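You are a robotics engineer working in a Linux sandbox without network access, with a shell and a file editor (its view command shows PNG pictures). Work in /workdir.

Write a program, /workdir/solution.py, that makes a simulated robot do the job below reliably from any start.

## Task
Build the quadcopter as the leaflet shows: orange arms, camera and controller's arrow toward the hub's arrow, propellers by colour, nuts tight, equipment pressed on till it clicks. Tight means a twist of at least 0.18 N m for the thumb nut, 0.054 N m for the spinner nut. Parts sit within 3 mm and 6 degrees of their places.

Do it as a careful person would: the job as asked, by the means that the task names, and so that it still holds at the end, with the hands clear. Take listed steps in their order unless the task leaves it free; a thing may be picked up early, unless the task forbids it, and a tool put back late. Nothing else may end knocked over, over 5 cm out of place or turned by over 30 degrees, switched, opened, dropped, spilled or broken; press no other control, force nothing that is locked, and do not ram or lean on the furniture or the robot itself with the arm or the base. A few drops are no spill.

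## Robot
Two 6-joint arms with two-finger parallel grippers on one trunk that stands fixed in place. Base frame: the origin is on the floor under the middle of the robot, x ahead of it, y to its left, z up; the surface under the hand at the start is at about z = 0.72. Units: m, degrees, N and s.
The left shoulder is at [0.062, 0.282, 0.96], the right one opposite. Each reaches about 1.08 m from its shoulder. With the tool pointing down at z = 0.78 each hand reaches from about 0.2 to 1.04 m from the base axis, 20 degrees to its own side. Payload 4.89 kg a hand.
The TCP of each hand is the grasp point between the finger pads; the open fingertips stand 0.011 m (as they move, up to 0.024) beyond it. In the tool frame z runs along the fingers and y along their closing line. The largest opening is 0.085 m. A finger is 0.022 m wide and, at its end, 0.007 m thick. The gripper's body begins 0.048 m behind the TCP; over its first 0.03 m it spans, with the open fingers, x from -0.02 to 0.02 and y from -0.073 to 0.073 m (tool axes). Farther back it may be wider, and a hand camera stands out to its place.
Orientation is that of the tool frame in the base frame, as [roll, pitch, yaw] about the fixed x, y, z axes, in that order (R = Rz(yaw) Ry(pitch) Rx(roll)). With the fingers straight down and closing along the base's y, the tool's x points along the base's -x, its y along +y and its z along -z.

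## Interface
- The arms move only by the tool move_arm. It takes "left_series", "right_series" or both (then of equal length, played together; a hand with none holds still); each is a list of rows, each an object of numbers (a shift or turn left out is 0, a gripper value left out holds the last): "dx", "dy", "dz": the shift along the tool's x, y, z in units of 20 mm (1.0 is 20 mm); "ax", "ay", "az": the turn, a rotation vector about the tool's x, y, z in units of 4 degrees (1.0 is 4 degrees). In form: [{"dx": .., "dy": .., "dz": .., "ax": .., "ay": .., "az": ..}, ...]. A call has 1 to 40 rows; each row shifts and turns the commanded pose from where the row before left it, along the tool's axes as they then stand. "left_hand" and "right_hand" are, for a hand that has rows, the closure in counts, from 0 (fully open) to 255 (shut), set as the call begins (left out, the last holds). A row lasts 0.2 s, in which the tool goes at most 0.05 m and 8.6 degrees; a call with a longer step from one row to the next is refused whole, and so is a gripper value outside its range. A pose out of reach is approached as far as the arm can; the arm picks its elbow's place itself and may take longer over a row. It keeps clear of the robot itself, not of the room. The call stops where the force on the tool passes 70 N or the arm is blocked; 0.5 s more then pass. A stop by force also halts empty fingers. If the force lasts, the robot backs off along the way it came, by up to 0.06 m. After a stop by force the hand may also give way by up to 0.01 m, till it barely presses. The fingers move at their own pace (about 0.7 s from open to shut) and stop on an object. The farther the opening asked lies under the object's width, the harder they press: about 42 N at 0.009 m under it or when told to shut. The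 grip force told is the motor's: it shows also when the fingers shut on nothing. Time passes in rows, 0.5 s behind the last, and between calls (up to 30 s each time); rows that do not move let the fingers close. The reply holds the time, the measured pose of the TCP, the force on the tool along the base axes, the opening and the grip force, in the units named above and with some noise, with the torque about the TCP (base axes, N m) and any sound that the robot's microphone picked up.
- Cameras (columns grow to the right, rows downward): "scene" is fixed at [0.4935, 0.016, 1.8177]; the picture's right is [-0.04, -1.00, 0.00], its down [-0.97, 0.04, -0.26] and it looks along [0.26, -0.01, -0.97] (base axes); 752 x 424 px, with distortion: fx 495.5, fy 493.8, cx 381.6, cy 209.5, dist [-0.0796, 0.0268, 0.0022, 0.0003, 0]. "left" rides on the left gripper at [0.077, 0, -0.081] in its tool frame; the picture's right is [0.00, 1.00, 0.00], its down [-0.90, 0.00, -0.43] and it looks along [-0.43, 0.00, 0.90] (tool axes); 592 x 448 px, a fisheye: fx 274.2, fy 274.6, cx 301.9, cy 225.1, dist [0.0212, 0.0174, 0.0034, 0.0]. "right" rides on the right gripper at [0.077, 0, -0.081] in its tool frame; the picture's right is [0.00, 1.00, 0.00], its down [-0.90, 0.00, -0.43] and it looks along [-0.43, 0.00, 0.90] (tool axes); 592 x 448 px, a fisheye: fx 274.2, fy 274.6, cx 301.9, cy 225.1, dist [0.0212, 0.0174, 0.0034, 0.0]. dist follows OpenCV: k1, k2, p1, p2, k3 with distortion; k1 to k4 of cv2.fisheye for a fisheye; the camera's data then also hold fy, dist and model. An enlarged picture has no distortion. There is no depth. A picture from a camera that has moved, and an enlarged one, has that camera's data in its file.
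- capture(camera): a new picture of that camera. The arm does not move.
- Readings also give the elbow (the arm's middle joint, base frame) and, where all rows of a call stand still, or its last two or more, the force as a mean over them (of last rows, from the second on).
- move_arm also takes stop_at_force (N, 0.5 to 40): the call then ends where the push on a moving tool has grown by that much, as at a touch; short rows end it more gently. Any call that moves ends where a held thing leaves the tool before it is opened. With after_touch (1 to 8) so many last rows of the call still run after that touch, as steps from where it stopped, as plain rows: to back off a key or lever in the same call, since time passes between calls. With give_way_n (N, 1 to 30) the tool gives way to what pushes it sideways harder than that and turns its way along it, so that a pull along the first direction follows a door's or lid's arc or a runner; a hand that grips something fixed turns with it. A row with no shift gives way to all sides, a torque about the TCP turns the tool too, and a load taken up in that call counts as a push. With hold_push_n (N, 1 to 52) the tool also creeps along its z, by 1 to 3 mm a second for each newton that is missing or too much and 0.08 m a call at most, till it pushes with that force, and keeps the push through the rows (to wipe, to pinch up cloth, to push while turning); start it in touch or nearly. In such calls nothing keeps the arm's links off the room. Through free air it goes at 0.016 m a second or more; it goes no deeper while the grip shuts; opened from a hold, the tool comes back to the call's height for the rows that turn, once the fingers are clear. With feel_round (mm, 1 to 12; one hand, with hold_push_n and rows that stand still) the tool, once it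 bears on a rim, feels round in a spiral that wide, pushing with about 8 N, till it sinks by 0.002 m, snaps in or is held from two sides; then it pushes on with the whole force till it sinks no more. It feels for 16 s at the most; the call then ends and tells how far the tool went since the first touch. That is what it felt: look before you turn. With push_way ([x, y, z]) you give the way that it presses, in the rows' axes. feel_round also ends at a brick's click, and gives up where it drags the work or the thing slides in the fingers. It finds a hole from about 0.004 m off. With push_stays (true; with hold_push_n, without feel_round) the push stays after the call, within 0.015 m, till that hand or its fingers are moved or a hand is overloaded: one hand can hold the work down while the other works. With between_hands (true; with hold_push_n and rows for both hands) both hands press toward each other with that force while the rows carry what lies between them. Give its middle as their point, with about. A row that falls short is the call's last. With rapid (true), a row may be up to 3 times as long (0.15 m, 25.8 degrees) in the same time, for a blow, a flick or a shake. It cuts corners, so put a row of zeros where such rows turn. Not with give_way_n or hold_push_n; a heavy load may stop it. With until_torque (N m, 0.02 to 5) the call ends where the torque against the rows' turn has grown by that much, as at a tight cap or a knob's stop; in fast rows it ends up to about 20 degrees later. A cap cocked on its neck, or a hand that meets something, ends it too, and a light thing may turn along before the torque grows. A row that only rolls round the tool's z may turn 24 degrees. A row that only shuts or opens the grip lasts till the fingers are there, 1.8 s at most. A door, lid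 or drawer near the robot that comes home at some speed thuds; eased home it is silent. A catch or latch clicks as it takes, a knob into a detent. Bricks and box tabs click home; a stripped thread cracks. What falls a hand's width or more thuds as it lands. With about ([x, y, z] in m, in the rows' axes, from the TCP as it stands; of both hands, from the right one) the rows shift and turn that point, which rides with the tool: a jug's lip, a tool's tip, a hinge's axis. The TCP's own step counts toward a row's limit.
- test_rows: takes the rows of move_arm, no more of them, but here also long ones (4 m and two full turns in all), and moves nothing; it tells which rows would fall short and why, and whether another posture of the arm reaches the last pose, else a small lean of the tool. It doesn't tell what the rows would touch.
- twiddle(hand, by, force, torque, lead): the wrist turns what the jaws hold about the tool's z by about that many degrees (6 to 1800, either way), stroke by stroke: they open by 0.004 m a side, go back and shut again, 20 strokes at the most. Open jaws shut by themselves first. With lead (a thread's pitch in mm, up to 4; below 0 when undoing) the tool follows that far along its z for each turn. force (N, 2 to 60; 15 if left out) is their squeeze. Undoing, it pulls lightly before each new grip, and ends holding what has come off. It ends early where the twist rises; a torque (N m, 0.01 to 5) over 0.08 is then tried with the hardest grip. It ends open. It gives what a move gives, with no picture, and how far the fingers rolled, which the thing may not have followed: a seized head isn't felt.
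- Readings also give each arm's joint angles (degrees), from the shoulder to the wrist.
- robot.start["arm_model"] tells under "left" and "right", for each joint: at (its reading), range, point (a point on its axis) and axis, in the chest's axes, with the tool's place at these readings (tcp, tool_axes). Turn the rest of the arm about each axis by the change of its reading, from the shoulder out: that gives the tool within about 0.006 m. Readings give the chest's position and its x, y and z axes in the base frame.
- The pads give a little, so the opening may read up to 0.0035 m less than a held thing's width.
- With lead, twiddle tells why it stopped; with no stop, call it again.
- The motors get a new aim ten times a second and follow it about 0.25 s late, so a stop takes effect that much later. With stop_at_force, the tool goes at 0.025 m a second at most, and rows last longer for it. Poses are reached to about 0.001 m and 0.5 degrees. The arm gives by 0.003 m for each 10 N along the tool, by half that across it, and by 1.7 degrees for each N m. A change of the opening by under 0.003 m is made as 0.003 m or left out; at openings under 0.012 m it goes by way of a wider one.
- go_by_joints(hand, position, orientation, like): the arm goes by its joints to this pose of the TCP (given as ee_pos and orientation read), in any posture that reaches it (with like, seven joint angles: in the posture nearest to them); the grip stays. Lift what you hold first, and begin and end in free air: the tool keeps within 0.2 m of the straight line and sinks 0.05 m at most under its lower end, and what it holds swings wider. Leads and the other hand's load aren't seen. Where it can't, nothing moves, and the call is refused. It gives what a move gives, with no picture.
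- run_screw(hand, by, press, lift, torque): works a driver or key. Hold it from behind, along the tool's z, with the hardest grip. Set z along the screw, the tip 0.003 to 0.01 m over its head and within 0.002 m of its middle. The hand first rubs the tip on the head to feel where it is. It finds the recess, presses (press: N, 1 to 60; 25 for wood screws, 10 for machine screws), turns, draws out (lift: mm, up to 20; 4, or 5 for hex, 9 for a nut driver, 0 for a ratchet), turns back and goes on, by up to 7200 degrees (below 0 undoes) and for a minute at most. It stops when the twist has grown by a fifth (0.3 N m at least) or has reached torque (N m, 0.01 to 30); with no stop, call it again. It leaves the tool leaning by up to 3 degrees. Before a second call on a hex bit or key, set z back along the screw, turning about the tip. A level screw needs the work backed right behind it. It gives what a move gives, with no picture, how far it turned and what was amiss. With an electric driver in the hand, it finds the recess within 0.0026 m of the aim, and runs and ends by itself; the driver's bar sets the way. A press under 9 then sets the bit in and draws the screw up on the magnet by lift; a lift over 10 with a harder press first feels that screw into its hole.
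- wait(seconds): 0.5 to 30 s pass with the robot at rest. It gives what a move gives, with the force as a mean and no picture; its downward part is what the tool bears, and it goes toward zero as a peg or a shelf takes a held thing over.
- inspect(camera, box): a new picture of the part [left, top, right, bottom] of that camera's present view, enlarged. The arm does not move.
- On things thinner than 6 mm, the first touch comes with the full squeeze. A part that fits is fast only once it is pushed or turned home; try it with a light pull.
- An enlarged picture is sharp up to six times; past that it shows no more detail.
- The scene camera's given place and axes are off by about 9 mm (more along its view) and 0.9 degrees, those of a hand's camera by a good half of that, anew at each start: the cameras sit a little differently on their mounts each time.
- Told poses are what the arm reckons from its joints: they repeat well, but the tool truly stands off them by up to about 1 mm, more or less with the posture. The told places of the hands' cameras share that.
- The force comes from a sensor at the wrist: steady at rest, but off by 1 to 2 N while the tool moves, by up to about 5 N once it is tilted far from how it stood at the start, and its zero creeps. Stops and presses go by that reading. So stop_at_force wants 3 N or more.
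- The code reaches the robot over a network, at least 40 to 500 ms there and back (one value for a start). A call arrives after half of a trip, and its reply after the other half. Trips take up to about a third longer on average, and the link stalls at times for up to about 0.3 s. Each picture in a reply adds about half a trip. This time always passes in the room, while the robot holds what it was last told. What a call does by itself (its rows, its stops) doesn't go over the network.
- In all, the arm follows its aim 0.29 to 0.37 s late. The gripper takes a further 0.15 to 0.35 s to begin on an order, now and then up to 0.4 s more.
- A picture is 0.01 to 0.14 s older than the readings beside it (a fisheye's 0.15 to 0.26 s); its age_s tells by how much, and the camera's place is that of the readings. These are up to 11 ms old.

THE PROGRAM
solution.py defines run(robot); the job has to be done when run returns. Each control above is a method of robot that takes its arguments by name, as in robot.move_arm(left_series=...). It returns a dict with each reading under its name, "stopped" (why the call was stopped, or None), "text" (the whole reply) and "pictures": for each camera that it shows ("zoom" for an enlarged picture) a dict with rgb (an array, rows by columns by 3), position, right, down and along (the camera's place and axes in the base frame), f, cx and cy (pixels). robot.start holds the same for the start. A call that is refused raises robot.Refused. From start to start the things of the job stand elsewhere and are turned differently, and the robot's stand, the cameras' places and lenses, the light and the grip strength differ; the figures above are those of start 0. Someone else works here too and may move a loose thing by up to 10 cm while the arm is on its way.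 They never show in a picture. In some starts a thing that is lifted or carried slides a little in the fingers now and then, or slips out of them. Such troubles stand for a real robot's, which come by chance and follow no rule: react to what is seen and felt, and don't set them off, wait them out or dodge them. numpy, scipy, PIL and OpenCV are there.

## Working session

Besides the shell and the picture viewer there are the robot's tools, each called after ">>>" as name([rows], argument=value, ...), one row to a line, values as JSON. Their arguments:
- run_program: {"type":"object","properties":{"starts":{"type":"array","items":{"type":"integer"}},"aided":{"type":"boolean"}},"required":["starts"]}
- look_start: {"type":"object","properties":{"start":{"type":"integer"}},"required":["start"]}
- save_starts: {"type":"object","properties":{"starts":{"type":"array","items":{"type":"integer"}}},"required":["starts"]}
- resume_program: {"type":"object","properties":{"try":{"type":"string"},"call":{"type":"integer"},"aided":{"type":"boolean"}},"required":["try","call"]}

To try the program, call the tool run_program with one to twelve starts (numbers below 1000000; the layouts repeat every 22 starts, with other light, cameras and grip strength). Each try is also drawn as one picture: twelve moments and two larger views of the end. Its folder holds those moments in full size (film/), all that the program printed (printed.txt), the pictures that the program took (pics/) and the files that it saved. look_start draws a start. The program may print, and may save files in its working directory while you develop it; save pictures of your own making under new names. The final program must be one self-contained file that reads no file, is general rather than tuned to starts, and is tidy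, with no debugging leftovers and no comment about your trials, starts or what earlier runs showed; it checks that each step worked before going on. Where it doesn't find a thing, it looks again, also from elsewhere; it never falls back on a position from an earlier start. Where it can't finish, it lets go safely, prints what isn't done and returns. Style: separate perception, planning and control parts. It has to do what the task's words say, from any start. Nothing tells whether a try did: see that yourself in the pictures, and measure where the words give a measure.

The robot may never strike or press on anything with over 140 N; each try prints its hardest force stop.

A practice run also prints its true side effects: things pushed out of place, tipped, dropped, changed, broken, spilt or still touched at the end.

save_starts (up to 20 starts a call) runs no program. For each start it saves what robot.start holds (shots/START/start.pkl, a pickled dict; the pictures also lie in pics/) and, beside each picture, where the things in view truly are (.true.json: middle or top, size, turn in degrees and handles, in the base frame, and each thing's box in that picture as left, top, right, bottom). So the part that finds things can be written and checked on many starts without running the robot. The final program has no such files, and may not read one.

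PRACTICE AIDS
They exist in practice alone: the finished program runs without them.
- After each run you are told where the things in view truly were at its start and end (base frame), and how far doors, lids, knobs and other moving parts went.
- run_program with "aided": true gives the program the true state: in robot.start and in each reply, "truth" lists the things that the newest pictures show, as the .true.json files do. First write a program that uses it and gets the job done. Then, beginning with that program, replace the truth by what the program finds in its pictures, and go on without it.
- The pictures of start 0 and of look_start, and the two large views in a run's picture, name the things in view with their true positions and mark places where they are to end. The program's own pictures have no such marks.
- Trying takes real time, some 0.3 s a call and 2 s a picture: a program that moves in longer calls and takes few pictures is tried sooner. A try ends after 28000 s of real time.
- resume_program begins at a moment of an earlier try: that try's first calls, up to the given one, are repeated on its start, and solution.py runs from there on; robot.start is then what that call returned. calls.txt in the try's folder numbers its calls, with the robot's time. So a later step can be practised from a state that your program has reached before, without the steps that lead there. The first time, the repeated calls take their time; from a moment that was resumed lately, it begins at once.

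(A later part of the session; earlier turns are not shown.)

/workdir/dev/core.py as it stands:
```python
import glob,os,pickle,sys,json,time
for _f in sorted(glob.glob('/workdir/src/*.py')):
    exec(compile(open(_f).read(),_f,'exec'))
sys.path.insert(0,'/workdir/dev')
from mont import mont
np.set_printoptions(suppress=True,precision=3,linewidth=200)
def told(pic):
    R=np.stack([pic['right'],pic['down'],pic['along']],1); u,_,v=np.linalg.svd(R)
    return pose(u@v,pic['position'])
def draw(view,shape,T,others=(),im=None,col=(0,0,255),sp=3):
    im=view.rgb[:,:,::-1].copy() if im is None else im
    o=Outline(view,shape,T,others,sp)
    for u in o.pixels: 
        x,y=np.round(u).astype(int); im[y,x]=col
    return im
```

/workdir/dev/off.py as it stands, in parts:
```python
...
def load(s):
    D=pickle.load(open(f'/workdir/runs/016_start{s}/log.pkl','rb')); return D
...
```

```bash
cd /workdir; cat dev/phys.py; ls runs; ls runs/016_start1; ls start0/pics
```

```text
from core import *
SH=dict(hub=hub_shape(),orange=arm_shape('orange'),black=arm_shape('dark'),deck=deck_shape(),thumb=thumb_nut_shape(),camera=camera_shape(),battery=battery_shape(),
        controller=controller_shape(),canopy=canopy_shape(),mast=mast_shape(),white=propeller_shape('white',.3),green=propeller_shape('green',-.3),spinner=spinner_shape())
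def grip(x,z,b,w,y=0,tilt=0): return shift(x*MM,y*MM,z*MM)@turn(Z,b+180)@DOWN@turn(Y,tilt)@shift(0,0,-tip_reach(w*MM))
class P:
    def __init__(s,robot):
        if len(robot.start.get('pictures') or {})<3:
            robot.start={**pickle.load(open('/workdir/shots/6/start.pkl','rb')),**{k:v for k,v in robot.move_arm(left_series=[{}]).items() if k!='pictures'}}
        s.r=robot; s.h={k:Hand(robot,k) for k in SIDES}; s.n=0
    def save(s,name):
        pickle.dump(dict(st=s.st,mount={k:h.mount for k,h in s.h.items()}),open(f'/workdir/dev/st_{name}.pkl','wb')); print('SAVED',name,'call',s.r._n)
    def load(s,name):
        d=pickle.load(open(f'/workdir/dev/st_{name}.pkl','rb')); s.st=d['st']
        for k,h in s.h.items(): h.mount=d['mount'][k]
    def travel(s,h,goal,z=0.87,opening=None):
        a=h.pose.copy(); b=goal.copy(); a[2,3]=max(a[2,3],z); b[2,3]=max(b[2,3],z)
        q0=h.linkage.solve(a)[0][0]; q1,sp,_=h.linkage.solve(b); q1=q1[0]
        if sp[0]<0: print('UNREACH',q1,sp)
        y0=bearing(a[:3,1]); d=wrap(bearing(b[:3,1])-y0); best=None
        for dd in (d,d-360,d+360):
            n=max(2,int(abs(dd)/20)+1); A=pose(turn(Z,-y0)[:3,:3]@a[:3,:3],a[:3,3]); B=pose(turn(Z,-y0-dd)[:3,:3]@b[:3,:3],b[:3,3])
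            path=[between(A,B,k/n) for k in range(n+1)]; path=[pose(turn(Z,y0+dd*k/n)[:3,:3]@T[:3,:3],T[:3,3]) for k,T in enumerate(path)]
            q=h.linkage.solve(path)[0]
            if abs(np.diff(q[:,5])).max()<90: best=path; break
        h.move(*best,goal,opening=opening)
        if h.stopped: print('STOP',h.stopped)
    def dump(s,name,v,items,others=()):
        im=None
        for sh,T in items: im=draw(v,sh,T,[o for o in list(items)+list(others) if o[1] is not T],im=im)
        s.n+=1; cv2.imwrite(f'd{s.n:02d}_{name}.png',im if im is not None else v.rgb[:,:,::-1])
    def locate(s,h,k,T,R=0.008,A=6):
        sh=SH[k]; v=h.look_at(carry(T,sh.points),10); c=carry(T,sh.middle); g=np.linspace(-R,R,17)
        T=hunt([v],sh,T,[shift(x,y,0)@about(c,turn(Z,a))@T for x in g for y in g for a in np.linspace(-A,A,5)])[0]
        T=refine([v],sh,T,(3e-3,3e-3,5e-4,.5,.5,3)); print(' locate',k,T[:3,3],bearing(T[:3,0]),'q',round(agreement([v],sh,T),2)); s.dump('loc_'+k,v,[(sh,T)]); return T
    def pick(s,h,k,T,G,w):
        s.travel(h,T@G@shift(0,0,-0.07),opening=w*MM+0.016); T=s.locate(h,k,T)
        h.move(T@G@shift(0,0,-0.03),rest=0); h.move(T@G,step=0.005,stop_at_force=6)
        if h.stopped: print('STOP',h.stopped)
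        h.set_fingers(0); print(' grip',k,h.opening,'err',(inverse(T@G)@h.pose)[:3,3]*1000,h.force)
        I=inverse(h.pose)@T; h.move(shift(0,0,0.03)@h.pose,step=0.01); return I
    def bodies(s,H): return [(SH[k],H@S) for k,S in s.st['built']]
    def assembly(s):
        return Shape([so.moved(S) for k,S in s.st['built'] for so in SH[k].solids])
    def align(s,h,k,I,slot,gap,pts=None,rnd=False):
        A=s.assembly(); sh=SH[k]; H=s.st['H']
        s.travel(h,shift(0,0,gap)@H@slot@inverse(I),z=h.pose[2,3] if length(h.pose[:2,3]-(H@slot@inverse(I))[:2,3])<0.01 else 0.88)
        v=h.look_at(np.vstack([carry(h.pose@I,sh.points if pts is None else pts),carry(H@slot,sh.points if pts is None else pts)]),20)
        g=np.linspace(-3e-3,3e-3,13); T=h.pose@I
        T=hunt([v],sh,T,[h.pose@shift(x,y,0)@I for x in g for y in g/2],[(A,H)])[0]
        T=refine([v],sh,T,(2e-3,1e-3,3e-4,1,1,1),[(A,H)],frame=h.pose)
        H2=hunt([v],A,H,[shift(x,y,0)@H for x in g for y in g],[(sh,T)])[0]
        H2=refine([v],A,H2,(2e-3,2e-3,4e-4,.1,.1,2),[(sh,T)])
        I2=inverse(h.pose)@T; D=I2@inverse(I); E=inverse(H)@H2
        print(' align',k,'inhand',(I2[:3,3]-I[:3,3])*1000,rotation_vector(D),'q',round(agreement([v],sh,T,[(A,H2)]),2),'asm',E[:3,3]*1000,rotation_vector(E),'q',round(agreement([v],A,H2,[(sh,T)]),2))
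        s.dump('al_'+k,v,[(sh,T),(A,H2)]); s.st['H']=H2; return I2
    def say(s,h,tag,ref=None):
        t=h.text; snd=[l[:90] for l in t.split('\n') if not l.startswith(('left','right','chest','time','stopped'))]
        print('  ',tag,'' if ref is None else (h.pose[:3,3]-ref[:3,3])*1000,'F',h.force,'T',h.torque,'w',h.opening,(h.stopped or '')[:70],snd)
    def insert(s,h,k,I,slot,gap,w,force=6,release=True):
        goal=s.st['H']@slot@inverse(I)
        h.move(shift(0,0,gap)@goal,step=0.005); s.say(h,'hover',goal)
        h.move(shift(0,0,-0.004)@goal,step=0.002,stop_at_force=force); s.say(h,'down',goal)
        if release: s.release(h,w); s.st['built'].append((k,slot))
        return goal
    def release(s,h,w):
        h.set_fingers(w*MM+0.012); h.move(shift(0,0,0.05)@h.pose,step=0.02,rest=0)
    def press(s,h,goal,top=36,step=0.001):
        for k in range(16):
            h.play([dict(dz=step/0.02),{},{}]); s.say(h,'press',goal)
            if h.force[2]>top or 'snap' in h.text: break
    def align2(s,h,k,I,slot,gap,part,pts):
        """align to one built part (index), fitted by itself"""
        sh=SH[k]; H=s.st['H']; A=SH[s.st['built'][part][0]]; TA=H@s.st['built'][part][1]; rest=[b for i,b in enumerate(s.bodies(H)) if i!=part]
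        s.travel(h,shift(0,0,gap)@TA@slot@inverse(I),z=0.88)
        v=h.look_at(np.vstack([carry(h.pose@I,pts),carry(TA@slot,pts)]),10)
        g=np.linspace(-3e-3,3e-3,13); T=h.pose@I
        T=hunt([v],sh,T,[h.pose@shift(x,y,0)@I for x in g for y in g/2],[(A,TA)])[0]
        T=refine([v],sh,T,(2e-3,1e-3,3e-4,1,1,1),[(A,TA)],frame=h.pose)
        T2=hunt([v],A,TA,[shift(x,y,0)@TA for x in g*1.5 for y in g*1.5],[(sh,T)]+rest)[0]
        T2=refine([v],A,T2,(2e-3,2e-3,4e-4,.1,.1,1),[(sh,T)]+rest)
        I2=inverse(h.pose)@T; E=inverse(TA)@T2
        print(' align',k,'inhand',(I2[:3,3]-I[:3,3])*1000,rotation_vector(I2@inverse(I)),'q',round(agreement([v],sh,T,[(A,T2)]),2),'arm',E[:3,3]*1000,rotation_vector(E),'q',round(agreement([v],A,T2,[(sh,T)]+rest),2))
        s.dump('al_'+k,v,[(sh,T),(A,T2)],rest); s.st['built'][part]=(s.st['built'][part][0],inverse(H)@T2); return I2,inverse(H)@T2@slot
    def lying(s,h,k,c,tilt,yaws=(0,60)):
        sh=SH[k]; vs=[]
        for yaw in yaws:
            Rm=turn(Z,yaw)@turn(Y,-25)@DOWN; s.travel(h,shift(c)@Rm@shift(0,0,-0.10),z=0.85); vs.append(h.look_at(np.array(c)+sh.radius*1.3*np.vstack([np.eye(3),-np.eye(3)])))
        best=[]; g=np.linspace(-.005,.005,9)
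        for a in range(0,360,20):
            T=turn(Z,a)@turn(Y,tilt); T=shift(c[0],c[1],0.72-carry(T,sh.points)[:,2].min())@shift(*-carry(T,sh.middle)[:2],0)@T
            T=hunt(vs,sh,T,[shift(x,y,0)@T for x in g for y in g])[0]; T=refine(vs,sh,T,(3e-3,3e-3,3e-4,.3,.3,15),reaches=(16,8,4)); best.append((agreement(vs,sh,T),T))
        best.sort(key=lambda b:-b[0]); print([(round(q,2),round(bearing(T[:3,2]))) for q,T in best[:8]]); T=best[0][1]
        for v in vs: s.dump('ly',v,[(sh,T)])
        pickle.dump((vs,T),open(f'lying_{k}_{s.n}.pkl','wb')); return T
    def regrip(s,h,k,T,G,w,Tn,spot):
        s.travel(h,T@G@shift(0,0,-0.05),opening=w*MM+0.016,z=0.9); h.move(T@G,step=0.005,stop_at_force=5); s.say(h,'at',T@G); h.set_fingers(0); s.say(h,'grip',T@G)
        I=inverse(h.pose)@T; h.move(shift(0,0,0.03)@h.pose,step=0.01)
        c=[shift(*spot,0)@turn(Z,a)@Tn for a in range(0,360,15)]; q,sp,links=h.linkage.solve([C@inverse(I) for C in c])
        sc=np.minimum(sp/10,(links[:,:,2].min(1)-0.72-0.06)*100); C=c[sc.argmax()]; print('put',sc.max(),q[sc.argmax()]); g=C@inverse(I)
        s.travel(h,shift(0,0,0.015)@g,z=0.9); v=h.look_at(carry(h.pose@I,SH[k].points),10); s.dump('held',v,[(SH[k],h.pose@I)])
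        h.move(shift(0,0,-0.003)@g,step=0.002,stop_at_force=3); s.say(h,'put',g); h.set_fingers(w*MM+0.016); h.move(shift(0,0,0.002)@h.pose@shift(0,0,-0.04),step=0.01)
        v=h.look_at(carry(C,SH[k].points),10); s.dump('put',v,[(SH[k],C)]); return C
002_start1
003_start4
004_start4
005_start4
006_start0
007_start2
007_start6
007_start7
008_start6
009_start6
010_start6
011_start6
012_start6
013_start6
014_start6
015_start6
016_start0
016_start1
016_start10
016_start11
016_start12
016_start13
016_start15
016_start18
016_start3
016_start5
016_start8
016_start9
calls.txt
film
film.png
log.pkl
pics
printed.txt
solution.py
000_left.json
000_left.png
000_right.json
000_right.png
000_scene.json
000_scene.png
```

View /workdir/start0/pics/000_scene.png

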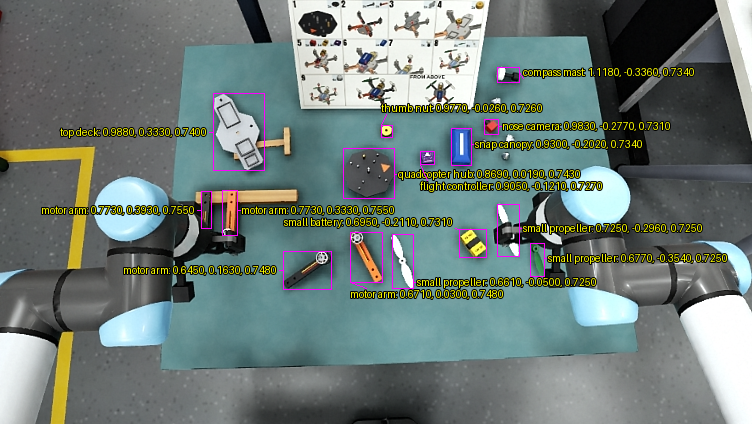

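```bash
cd /workdir; cat solution.py | head -80; cat runs/016_start1/printed.txt | head -40; python3 -c "
import pickle
D=pickle.load(open('runs/016_start1/log.pkl','rb'))
print(D.keys()); 
for t in D['truth']: print(t)
print([k for k in D['start']])
"
```

```text
import sys; sys.path.insert(0,'/workdir/dev')
from phys import *
def run(robot):
    p=P(robot); log=[]
    def keep(tag,h,r): log.append(dict(tag=tag,hand=h.side,pic=next(iter(r['pictures'].values())),pose=h.pose.copy(),opening=h.opening))
    hub=[t for t in robot.start['truth'] if 'hub' in t['name']][0]; c=np.array([*hub['centre'][:2],0.74])
    park=lambda h:shift(0.45,0.42 if h.side=='left' else -0.42,1.0)@DOWN
    p.travel(p.h['right'],park(p.h['right']))
    for h,s in ((p.h['left'],1),(p.h['right'],-1)):
        for x,y,t in ((0.50,.33,0),(0.74,.36,0),(0.82,.36,22),(0.76,.10,8),(0.52,.08,0)):
            h.move(shift(x,y*s,1.0)@turn(Y,-t)@DOWN); keep('survey',h,robot.capture(camera=h.side))
        for yaw,t in ((0,25),(-60,20),(-120,0),(0,-15),(120,0),(60,20)):
            for k in (1,0.75,0.5):
                C=shift(c)@turn(Z,yaw*k)@turn(Y,-t)@DOWN@pose(CAMERA_MOUNT[:3,:3])@shift(0,0,-0.21); G=C@inverse(CAMERA_MOUNT)
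                if h.linkage.solve(G)[1][0]>0 and C[0,3]<0.87: break
            else: continue
            p.travel(h,G,z=0.8); px=h.lens.project(carry(inverse(h.camera),c)); r=95
            keep('hub',h,robot.inspect(camera=h.side,box=[int(px[0]-r),int(px[1]-r),int(px[0]+r),int(px[1]+r)]))
        p.travel(h,park(h),z=0.95)
    pickle.dump(dict(log=log,truth=robot.start['truth'],start={k:v for k,v in robot.start.items()}),open('log.pkl','wb'))
dict_keys(['log', 'truth', 'start'])
{'name': 'quadcopter hub', 'centre': [0.879, -0.162, 0.743], 'size': [0.111, 0.111, 0.047], 'yaw': -142.0, 'tilt': 0, 'foot_top_z': [0.72, 0.767]}
{'name': 'motor arm', 'centre': [0.859, 0.021, 0.748], 'size': [0.122, 0.029, 0.071], 'yaw': 20.0, 'tilt': 11, 'foot_top_z': [0.701, 0.794]}
{'name': 'motor arm', 'centre': [0.75, 0.22, 0.748], 'size': [0.122, 0.029, 0.071], 'yaw': 8.0, 'tilt': 11, 'foot_top_z': [0.701, 0.794]}
{'name': 'motor arm', 'centre': [0.636, 0.061, 0.748], 'size': [0.122, 0.029, 0.071], 'yaw': 34.0, 'tilt': 11, 'foot_top_z': [0.701, 0.794]}
{'name': 'motor arm', 'centre': [0.762, 0.316, 0.748], 'size': [0.122, 0.029, 0.071], 'yaw': -157.0, 'tilt': 11, 'foot_top_z': [0.701, 0.794]}
{'name': 'top deck', 'centre': [0.998, 0.317, 0.736], 'size': [0.096, 0.21, 0.016], 'yaw': -123.0, 'tilt': 9, 'foot_top_z': [0.72, 0.752]}
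{'name': 'small propeller', 'centre': [0.719, -0.288, 0.725], 'size': [0.127, 0.018, 0.011], 'yaw': -11.0, 'tilt': 0, 'foot_top_z': [0.72, 0.731]}
{'name': 'small propeller', 'centre': [0.636, -0.376, 0.725], 'size': [0.127, 0.018, 0.011], 'yaw': -6.0, 'tilt': 0, 'foot_top_z': [0.72, 0.731]}
{'name': 'small propeller', 'centre': [0.803, -0.366, 0.725], 'size': [0.127, 0.018, 0.011], 'yaw': 4.0, 'tilt': 0, 'foot_top_z': [0.72, 0.731]}
{'name': 'small propeller', 'centre': [0.634, -0.505, 0.725], 'size': [0.127, 0.018, 0.011], 'yaw': -143.0, 'tilt': 0, 'foot_top_z': [0.72, 0.731]}
{'name': 'thumb nut', 'centre': [0.95, -0.048, 0.726], 'size': [0.026, 0.026, 0.013], 'yaw': -11.0, 'tilt': 0, 'foot_top_z': [0.72, 0.733]}
{'name': 'flight controller', 'centre': [0.964, -0.329, 0.727], 'size': [0.028, 0.028, 0.015], 'yaw': -117.0, 'tilt': 0, 'foot_top_z': [0.72, 0.735]}
{'name': 'small battery', 'centre': [0.719, -0.205, 0.731], 'size': [0.03, 0.056, 0.022], 'yaw': 23.0, 'tilt': 0, 'foot_top_z': [0.72, 0.742]}
{'name': 'nose camera', 'centre': [1.037, -0.321, 0.731], 'size': [0.022, 0.029, 0.022], 'yaw': 44.0, 'tilt': 0, 'foot_top_z': [0.72, 0.742]}
{'name': 'snap canopy', 'centre': [1.042, -0.508, 0.734], 'size': [0.044, 0.086, 0.028], 'yaw': -118.0, 'tilt': 0, 'foot_top_z': [0.72, 0.748]}
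{'name': 'compass mast', 'centre': [0.725, -0.078, 0.734], 'size': [0.032, 0.032, 0.053], 'yaw': -49.0, 'tilt': 83, 'foot_top_z': [0.708, 0.759]}
['stopped', 'text', 'time', 'left_ee_pos', 'left_orientation', 'left_ft_force', 'left_ft_torque', 'left_width', 'left_grasp_force', 'left_joint angles', 'left_elbow', 'right_ee_pos', 'right_orientation', 'right_ft_force', 'right_ft_torque', 'right_width', 'right_grasp_force', 'right_joint angles', 'right_elbow', 'chest position', 'chest axes', 'truth', 'pictures', 'arm_model']
```

```bash
cd /workdir; for r in 011 014 015; do echo "== $r"; cat runs/${r}_start6/solution.py; done; grep -n -i "twid\|rolled" runs/01[1-5]_start6/printed.txt | cut -c1-330 | head -40
```

```text
== 011
import sys; sys.path.insert(0,'/workdir/dev')
from phys import *
def run(robot):
    p=P(robot); L,R=p.h['left'],p.h['right']; p.load('hub')
    arms=[('orange',(0.606,0.054),87,11,45,180),('orange',(0.438,0.237),7,11,-45,180),('black',(0.721,0.316),-175,0,135,0),('black',(0.585,0.347),70,11,-135,180)]
    for k,c,yaw,tilt,az,b in arms:
        T=shift(*c,0)@turn(Z,yaw)@turn(Y,-11.05 if tilt else 0); pts=carry(T,SH[k].points); T=shift(0,0,0.72-pts[:,2].min())@T
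        T=shift(*(np.array(c)-carry(T,SH[k].middle)[:2]),0)@T
        G=grip(62,14,b,18); slot=turn(Z,az)@shift(0.028,0,0)
        I=p.pick(L,k,T,G,18); I=p.align(L,k,I,slot,0.014,SH[k].points[SH[k].points[:,0]<0.06]); p.insert(L,k,I,slot,0.012,18)
    p.save('arms')
    T=shift(0.885,0.353,0.732)@turn(Z,-90)@shift(0.007,0,0); G=grip(-64,-1,0,48,tilt=0)
    I=p.pick(L,'deck',T,G,48); slot=shift(0,0,0.029); pts=np.array([[-.05,-.05,0],[.05,.05,0],[-.05,.05,0],[.05,-.05,0]])
    I=p.align(L,'deck',I,slot,0.024,pts); p.insert(L,'deck',I,slot,0.021,48); p.save('deck')
    T=shift(0.863,0.112,0.72); G=grip(0,5,180,26); slot=shift(0,0,0.033)
    I=p.pick(L,'thumb',T,G,26); I=p.align(L,'thumb',I,slot,0.018,pts); g=p.insert(L,'thumb',I,slot,0.016,26,release=False); p.save('thumbon')
    for k in range(4):
        L.read(robot.twiddle(hand='left',by=720,force=15,torque=0.22,lead=1.0)); print(L.text[:900]); p.say(L,'tw',g)
        v=L.look_at(carry(p.st['H']@slot,pts*0.7)); p.dump('tw',v,p.bodies(p.st['H']))
== 014
import sys; sys.path.insert(0,'/workdir/dev')
from phys import *
def run(robot):
    p=P(robot); L,R=p.h['left'],p.h['right']; p.load('canopy')
    p.st['H']=shift(0.488,-0.088,0.72)@turn(Z,-3.8); b=p.st['built']
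    pts=np.array([[-.03,-.03,0],[.03,.03,0],[-.03,.03,0],[.03,-.03,0]]); h=R
    for k,c,yaw,part in (('white',(0.634,-0.144),133-180,2),('green',(0.589,-0.318),-2,1),('white',(0.621,-0.257),-16,3),('green',(0.592,-0.423),153-180,4)):
        T=shift(*c,0.72)@turn(Z,yaw); G=grip(0,1.5,180,14.8)
        I=p.pick(h,k,T,G,14.8); slot=shift(0.097,0,0.0501)@turn(Z,90 if part in (2,4) else -90)
        I,slot=p.align2(h,k,I,slot,0.028,part,pts); g=p.insert(h,k,I,slot,0.023,14.8,force=4); 
        v=h.look_at(carry(p.st['H']@slot,pts)); p.dump('done',v,p.bodies(p.st['H']))
    p.save('props')
    I=p.pick(h,'spinner',shift(0.82,-0.261,0.72),grip(0,2,180,18),18)
    I,slot=p.align2(h,'spinner',I,shift(0.097,0,0.061)@turn(Z,45),0.016,2,pts); g=p.insert(h,'spinner',I,slot,0.012,18,force=3,release=False); p.save('nuton')
    for k in range(5):
        h.read(robot.twiddle(hand='right',by=720,force=15,torque=0.07,lead=1.0)); p.say(h,'tw',g)
        v=h.look_at(carry(p.st['H']@slot,pts)); p.dump('tw',v,[])
        if h.stopped: break
== 015
import sys; sys.path.insert(0,'/workdir/dev')
from phys import *
def side(x,z,phi,w):
    a=-(np.cos(np.radians(phi))*Z-np.sin(np.radians(phi))*X); xt=np.sin(np.radians(phi))*Z+np.cos(np.radians(phi))*X
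    return pose(np.stack([xt,np.cross(a,xt),a],1),(x*MM,0,z*MM))@shift(0,0,-tip_reach(w*MM))
def run(robot):
    p=P(robot); L,R=p.h['left'],p.h['right']; p.load('nuton'); h=R; g=h.pose.copy(); b=p.st['built']
    pts=np.array([[-.03,-.03,0],[.03,.03,0],[-.03,.03,0],[.03,-.03,0]])
    for tq in (0.08,0.1,0.13,0.17,0.22,0.3):
        h.read(robot.twiddle(hand='right',by=120,force=15,torque=tq,lead=0.8)); p.say(h,f'tw {tq}',g)
        if 'crack' in h.text: break
    h.move(shift(0,0,0.05)@h.pose)
    T=p.lying(h,'spinner',(0.775,-0.206,0.729),90)
    C=p.regrip(h,'spinner',T,side(2.3,11.2,62,18),18,shift(0,0,0.72),(0.68,-0.33))
    I=p.pick(h,'spinner',shift(C[:3,3]),grip(0,2,180,18),18)
    I,slot=p.align2(h,'spinner',I,shift(0.097,0,0.062)@turn(Z,-45),0.015,1,pts); g=p.insert(h,'spinner',I,slot,0.011,18,force=3,release=False); p.save('nut2on')
    for k in range(8):
        d=-h.joints[6]-170 if k==0 else 0
        h.set_fingers(0); n=int((172-h.joints[6])/24); t0=h.torque.copy()
        h.play([dict(az=6,dz=0.8/15/20)]*n,until_torque=0.07); p.say(h,f'turn {n*24} j {h.joints[6]}',g)
        if h.stopped: h.play([{}]*3); p.say(h,'rest',g); break
        h.set_fingers(0.028); n=int((h.joints[6]+172)/24); h.play([dict(az=-6)]*n)
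    p.release(h,18)
    T=p.lying(h,'mast',(1.032,-0.295,0.734),82.6,(-15,25))
    G=shift(0,0,0.044)@turn(Z,0)@side(0,0,125,31)@shift(0,0,0.008)@turn(Z,180)
    C=p.regrip(h,'mast',T,G,31,shift(0,0,T[2,3])@turn(Y,82.6),(0.7,-0.33))
    C=p.regrip(h,'mast',C,shift(0,0,0.044)@side(0,0,45,31)@shift(0,0,0.006),31,shift(0,0,0.72),(0.68,-0.3))
    I=p.pick(h,'mast',shift(C[:3,3]),grip(0,38,180,31),31); slot=shift(-0.098,0,0.033)
    I=p.align(h,'mast',I,slot,0.017,pts); g=p.insert(h,'mast',I,slot,0.014,31,force=4,release=False); p.save('maston'); p.press(h,g); p.release(h,31)
    p.dump('end',h.look_at(carry(p.st['H']@slot,pts*2)),[])
runs/012_start6/printed.txt:55:fingers rolled: 720.0
runs/012_start6/printed.txt:79:fingers rolled: 720.0
runs/012_start6/printed.txt:103:fingers rolled: 720.0
runs/012_start6/printed.txt:127:fingers rolled: 16.0
runs/014_start6/printed.txt:28:   tw [ 0.215 -0.032  4.854] F [-0.2  0.1 -0.8] T [-0.02  0.    0.  ] w 0.0276  ['fingers rolled: 720.0', 'strokes: 6']
runs/014_start6/printed.txt:29:   tw [-0.085 -0.032  4.354] F [ 0.4  0.  -0.2] T [0.   0.09 0.01] w 0.0267  ['fingers rolled: 720.0', 'strokes: 6']
runs/014_start6/printed.txt:30:   tw [0.415 0.068 3.654] F [-0.1  0.5 -0.3] T [-0.08  0.01  0.01] w 0.0261 the twist at the wrist rose to the torque asked for ['fingers rolled: 681.0', 'strokes: 7']
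runs/015_start6/printed.txt:1:   tw 0.08 [ 0.  -0.1  0.1] F [ 0.2  0.2 -0.6] T [-0.03  0.05  0.01] w 0.0261 the twist at the wrist rose to the torque asked for ['fingers rolled: 1.0', 'strokes: 2']
runs/015_start6/printed.txt:2:   tw 0.1 [ 0.2 -0.4  0.2] F [0.4 0.2 0. ] T [-0.02  0.08  0.01] w 0.0261 the twist at the wrist rose to the torque asked for ['fingers rolled: 1.0', 'strokes: 2']
runs/015_start6/printed.txt:3:   tw 0.13 [ 0.2 -0.5  0.3] F [ 0.2 -0.2 -0.1] T [0.04 0.06 0.01] w 0.0261 the twist at the wrist rose to the torque asked for ['fingers rolled: 0.0', 'strokes: 2']
runs/015_start6/printed.txt:4:   tw 0.17 [ 0.2 -0.7  0.2] F [ 0.4 -0.1 -0.3] T [0.01 0.09 0.02] w 0.0264 the twist at the wrist rose to the torque asked for ['fingers rolled: 1.0', 'strokes: 2']
runs/015_start6/printed.txt:5:   tw 0.22 [ 0.2 -0.9  0.2] F [ 0.9  0.7 -0.2] T [-0.1   0.15  0.01] w 0.0264 the twist at the wrist rose to the torque asked for ['fingers rolled: 1.0', 'strokes: 2']
runs/015_start6/printed.txt:6:   tw 0.3 [-2.  -2.   0.2] F [0.8 0.5 0. ] T [-0.06  0.15  0.01] w 0.0276  ['fingers rolled: 120.0', 'strokes: 2']
```

```bash
cd /workdir; cat runs/012_start6/printed.txt | cut -c1-200 | head -70; cat dev/mont.py; python3 - <<'E'
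import pickle
D=pickle.load(open('/workdir/runs/016_start1/log.pkl','rb'))
print([(l['tag'],l['pic']['rgb'].shape,round(l['pic']['f'])) for l in D['log']][4:8])
print(D['start']['arm_model']['left']['range'])
E
```

```text
 locate orange [0.604 0.01  0.704] 86.58446773040302 q 0.67
 grip orange 0.018 err [ 0.459  0.765 -0.385] [ 0.3 -0.5  0.6]
 align orange inhand [-0.157  1.091 -0.123] [0.207 0.099 0.364] q 0.69 asm [ 0.252 -0.285 -0.022] [ 0.005  0.002 -0.014] q 0.69
   hover [-0.04  -0.256 11.331] F [ 0.  -0.3  0.2] T [ 0.04  0.01 -0.01] w 0.018 None []
   down [-0.14  -0.256  0.231] F [0.  0.2 0.7] T [-0.03 -0.02 -0.01] w 0.018 stopped in row 9 (left hand): the force on the tool changed by as much as was asked; the commanded pose now lies on the row
 locate orange [0.395 0.231 0.703] 7.130182610431915 q 0.68
 grip orange 0.018 err [-0.969 -0.838 -0.274] [-0.2 -0.8 -0.3]
 align orange inhand [-0.207 -1.265 -0.345] [ 0.293  0.238 -0.238] q 0.64 asm [ 0.301 -0.399 -0.327] [0.007 0.005 0.08 ] q 0.65
   hover [-0.273 -0.054 12.542] F [-0.5 -0.1 -0.1] T [ 0.02 -0.05  0.  ] w 0.018 None []
   down [0.027 0.246 0.442] F [-0.8  0.   0.9] T [ 0.04 -0.08 -0.02] w 0.018 stopped in row 9 (left hand): the force on the tool changed by as much as was asked; the commanded pose now lies on the row
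 locate black [0.771 0.321 0.72 ] -174.82759230187125 q 0.61
 grip black 0.018 err [0.539 0.443 0.643] [0.4 0.5 0.7]
 align black inhand [ 0.007  0.992 -0.056] [-0.341 -0.062 -0.28 ] q 0.37 asm [ 0.313 -0.053  0.088] [-0.002 -0.007 -0.232] q 0.64
   hover [ 0.49  -0.027 11.864] F [ 0.1  0.1 -0.3] T [-0.02  0.02 -0.01] w 0.018 None []
   down [0.39  0.073 7.764] F [-0.6  0.3  0.2] T [ 0.03 -0.02 -0.01] w 0.018 stopped in row 5 (left hand): the force on the tool changed by as much as was asked; the commanded pose now lies on the row
 locate black [0.57  0.306 0.703] 69.92980862785667 q 0.66
 grip black 0.018 err [ 0.332 -0.111  0.227] [ 0.  -0.4  0.2]
 align black inhand [ 0.058 -0.436 -0.239] [ 0.131  0.113 -0.078] q 0.47 asm [-0.437 -0.057  0.131] [0.    0.006 0.181] q 0.51
   hover [-0.366 -1.097 11.347] F [0.  0.2 0.4] T [-0.02 -0.02  0.01] w 0.018 None []
   down [0.734 0.203 0.147] F [ 0.5 -0.7  0.5] T [0.05 0.03 0.01] w 0.018 stopped in row 9 (left hand): the force on the tool changed by as much as was asked; the commanded pose now lies on the row's 
SAVED arms call 51
 locate deck [0.885 0.346 0.732] -90.35394090359846 q 0.72
 grip deck 0.048 err [-0.486 -0.484 -0.856] [0.  0.3 3.1]
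 align deck inhand [ 0.212 -0.15   0.227] [-0.121 -0.024  0.39 ] q 0.53 asm [ 0.419 -0.036  0.052] [-0.018  0.009  0.243] q 0.57
   hover [ 0.089  0.165 20.54 ] F [-0.3  0.2  0.6] T [-0.03 -0.01  0.01] w 0.048 None []
   down [0.289 0.065 0.04 ] F [-0.5  0.1  1.5] T [-0.04 -0.06  0.01] w 0.048 stopped in row 13 (left hand): the force on the tool changed by as much as was asked; the commanded pose now lies on the ro
SAVED deck call 65
 locate thumb [0.863 0.113 0.72 ] 0.4035156231735909 q 0.47
 grip thumb 0.024 err [0.146 0.431 0.433] [ 0.4 -0.4  0.6]
 align thumb inhand [0.14  0.283 0.014] [ 0.009 -0.119 -0.008] q 0.72 asm [ 0.571 -0.154  0.097] [ 0.06   0.034 -0.561] q 0.41
   hover [-0.41   0.44  16.604] F [ 0.2 -0.4  0.4] T [0.06 0.02 0.01] w 0.024 None []
   down [-0.91   0.64   5.704] F [-0.2 -0.2  1.9] T [ 0.04 -0.01  0.  ] w 0.024 stopped in row 8 (left hand): the force on the tool changed by as much as was asked; the commanded pose now lies on the 
SAVED thumbon call 75
time: 223.2
left_ee_pos: [0.4839, -0.0896, 0.7846]
left_orientation: [180.0, 0.3, 0.0]
left_ft_force: [0.5, -0.3, 0.6]
left_mean force: [0.46, -0.08, 0.61]
left_ft_torque: [0.03, 0.06, -0.03]
left_width: 0.0372
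left_grasp_force: 0.1
left_joint angles: [38.5, 38.2, 0.0, 94.7, 132.7, 89.8, -141.5]
left_elbow: [0.2611, 0.2511, 1.2939]
right_ee_pos: [0.4502, -0.4501, 1.0009]
right_orientation: [180.0, 0.1, 179.9]
right_ft_force: [0.5, -0.3, 0.0]
right_mean force: [0.5, -0.3, -0.06]
right_ft_torque: [0.04, 0.07, 0.0]
right_width: 0.0852
right_grasp_force: 0.1
right_joint angles: [-24.4, -14.0, 0.0, 123.3, 109.4, 90.0, -24.4]
right_elbow: [-0.03, -0.3709, 1.372]
chest position: [-0.0001, 0.0001, 0.9599]
chest axes: [[1.0, 0.0, 0.0], [0.0, 1.0, 0.0], [0.0, 0.0, 1.0]]
fingers rolled: 720.0
strokes: 5
   tw [-1.41   1.04   3.004] F [ 0.5 -0.3  0.6] T [ 0.03  0.06 -0.03] w 0.0372 None []
time: 275.3
left_ee_pos: [0.4844, -0.0901, 0.7821]
left_orientation: [-179.2, -0.2, 0.1]
left_ft_force: [-0.2, -0.1, 0.4]
left_mean force: [-0.35, -0.33, 0.27]
left_ft_torque: [0.03, -0.04, -0.01]
left_width: 0.036
left_grasp_force: 0.0
left_joint angles: [38.9, 38.6, 0.0, 94.4, 132.7, 90.8, -141.0]
left_elbow: [0.2622, 0.248, 1.2921]
right_ee_pos: [0.4502, -0.4501, 1.0009]
right_orientation: [180.0, 0.1, 179.9]
right_ft_force: [0.5, 0.1, 0.1]
import sys,cv2,numpy as np,glob,os
def mont(files,out,cols=3,scale=1.0,flip=False):
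    ims=[cv2.imread(f) if isinstance(f,str) else f for f in files]
    H=max(i.shape[0] for i in ims);W=max(i.shape[1] for i in ims)
    o=[]
    for f,i in zip(files,ims):
        if flip: i=i[::-1,::-1]
        c=np.zeros((H,W,3),np.uint8); c[:i.shape[0],:i.shape[1]]=i
        if scale!=1: c=cv2.resize(c,None,fx=scale,fy=scale,interpolation=cv2.INTER_AREA)
        if isinstance(f,str): cv2.putText(c,os.path.basename(f)[:-4],(5,16),0,0.5,(0,255,255),1)
        o.append(c)
    while len(o)%cols: o.append(np.zeros_like(o[0]))
    cv2.imwrite(out,np.vstack([np.hstack(o[k:k+cols]) for k in range(0,len(o),cols)]))
if __name__=='__main__':
    run=glob.glob('/workdir/runs/%s_*'%sys.argv[1].zfill(3))[0]
    ids=[]
    for a in sys.argv[2].split(','):
        if '-' in a: x,y=a.split('-'); ids+=list(range(int(x),int(y)+1))
        else: ids.append(int(a))
    files=[f for i in ids for f in sorted(glob.glob(f'{run}/pics/{i:03d}_*.png'))]
    mont(files,'/workdir/v/m.png',int(sys.argv[3]) if len(sys.argv)>3 else 3,float(sys.argv[4]) if len(sys.argv)>4 else 1,len(sys.argv)>5)
[('survey', (448, 592, 3), 274), ('hub', (592, 592, 3), 791), ('hub', (592, 592, 3), 790), ('survey', (448, 592, 3), 274)]
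[[-170.0, 170.0], [-95.0, 112.0], [0.0, 0.0], [2.0, 164.0], [-66.0, 273.0], [-170.0, 170.0], [-175.0, 175.0]]
```

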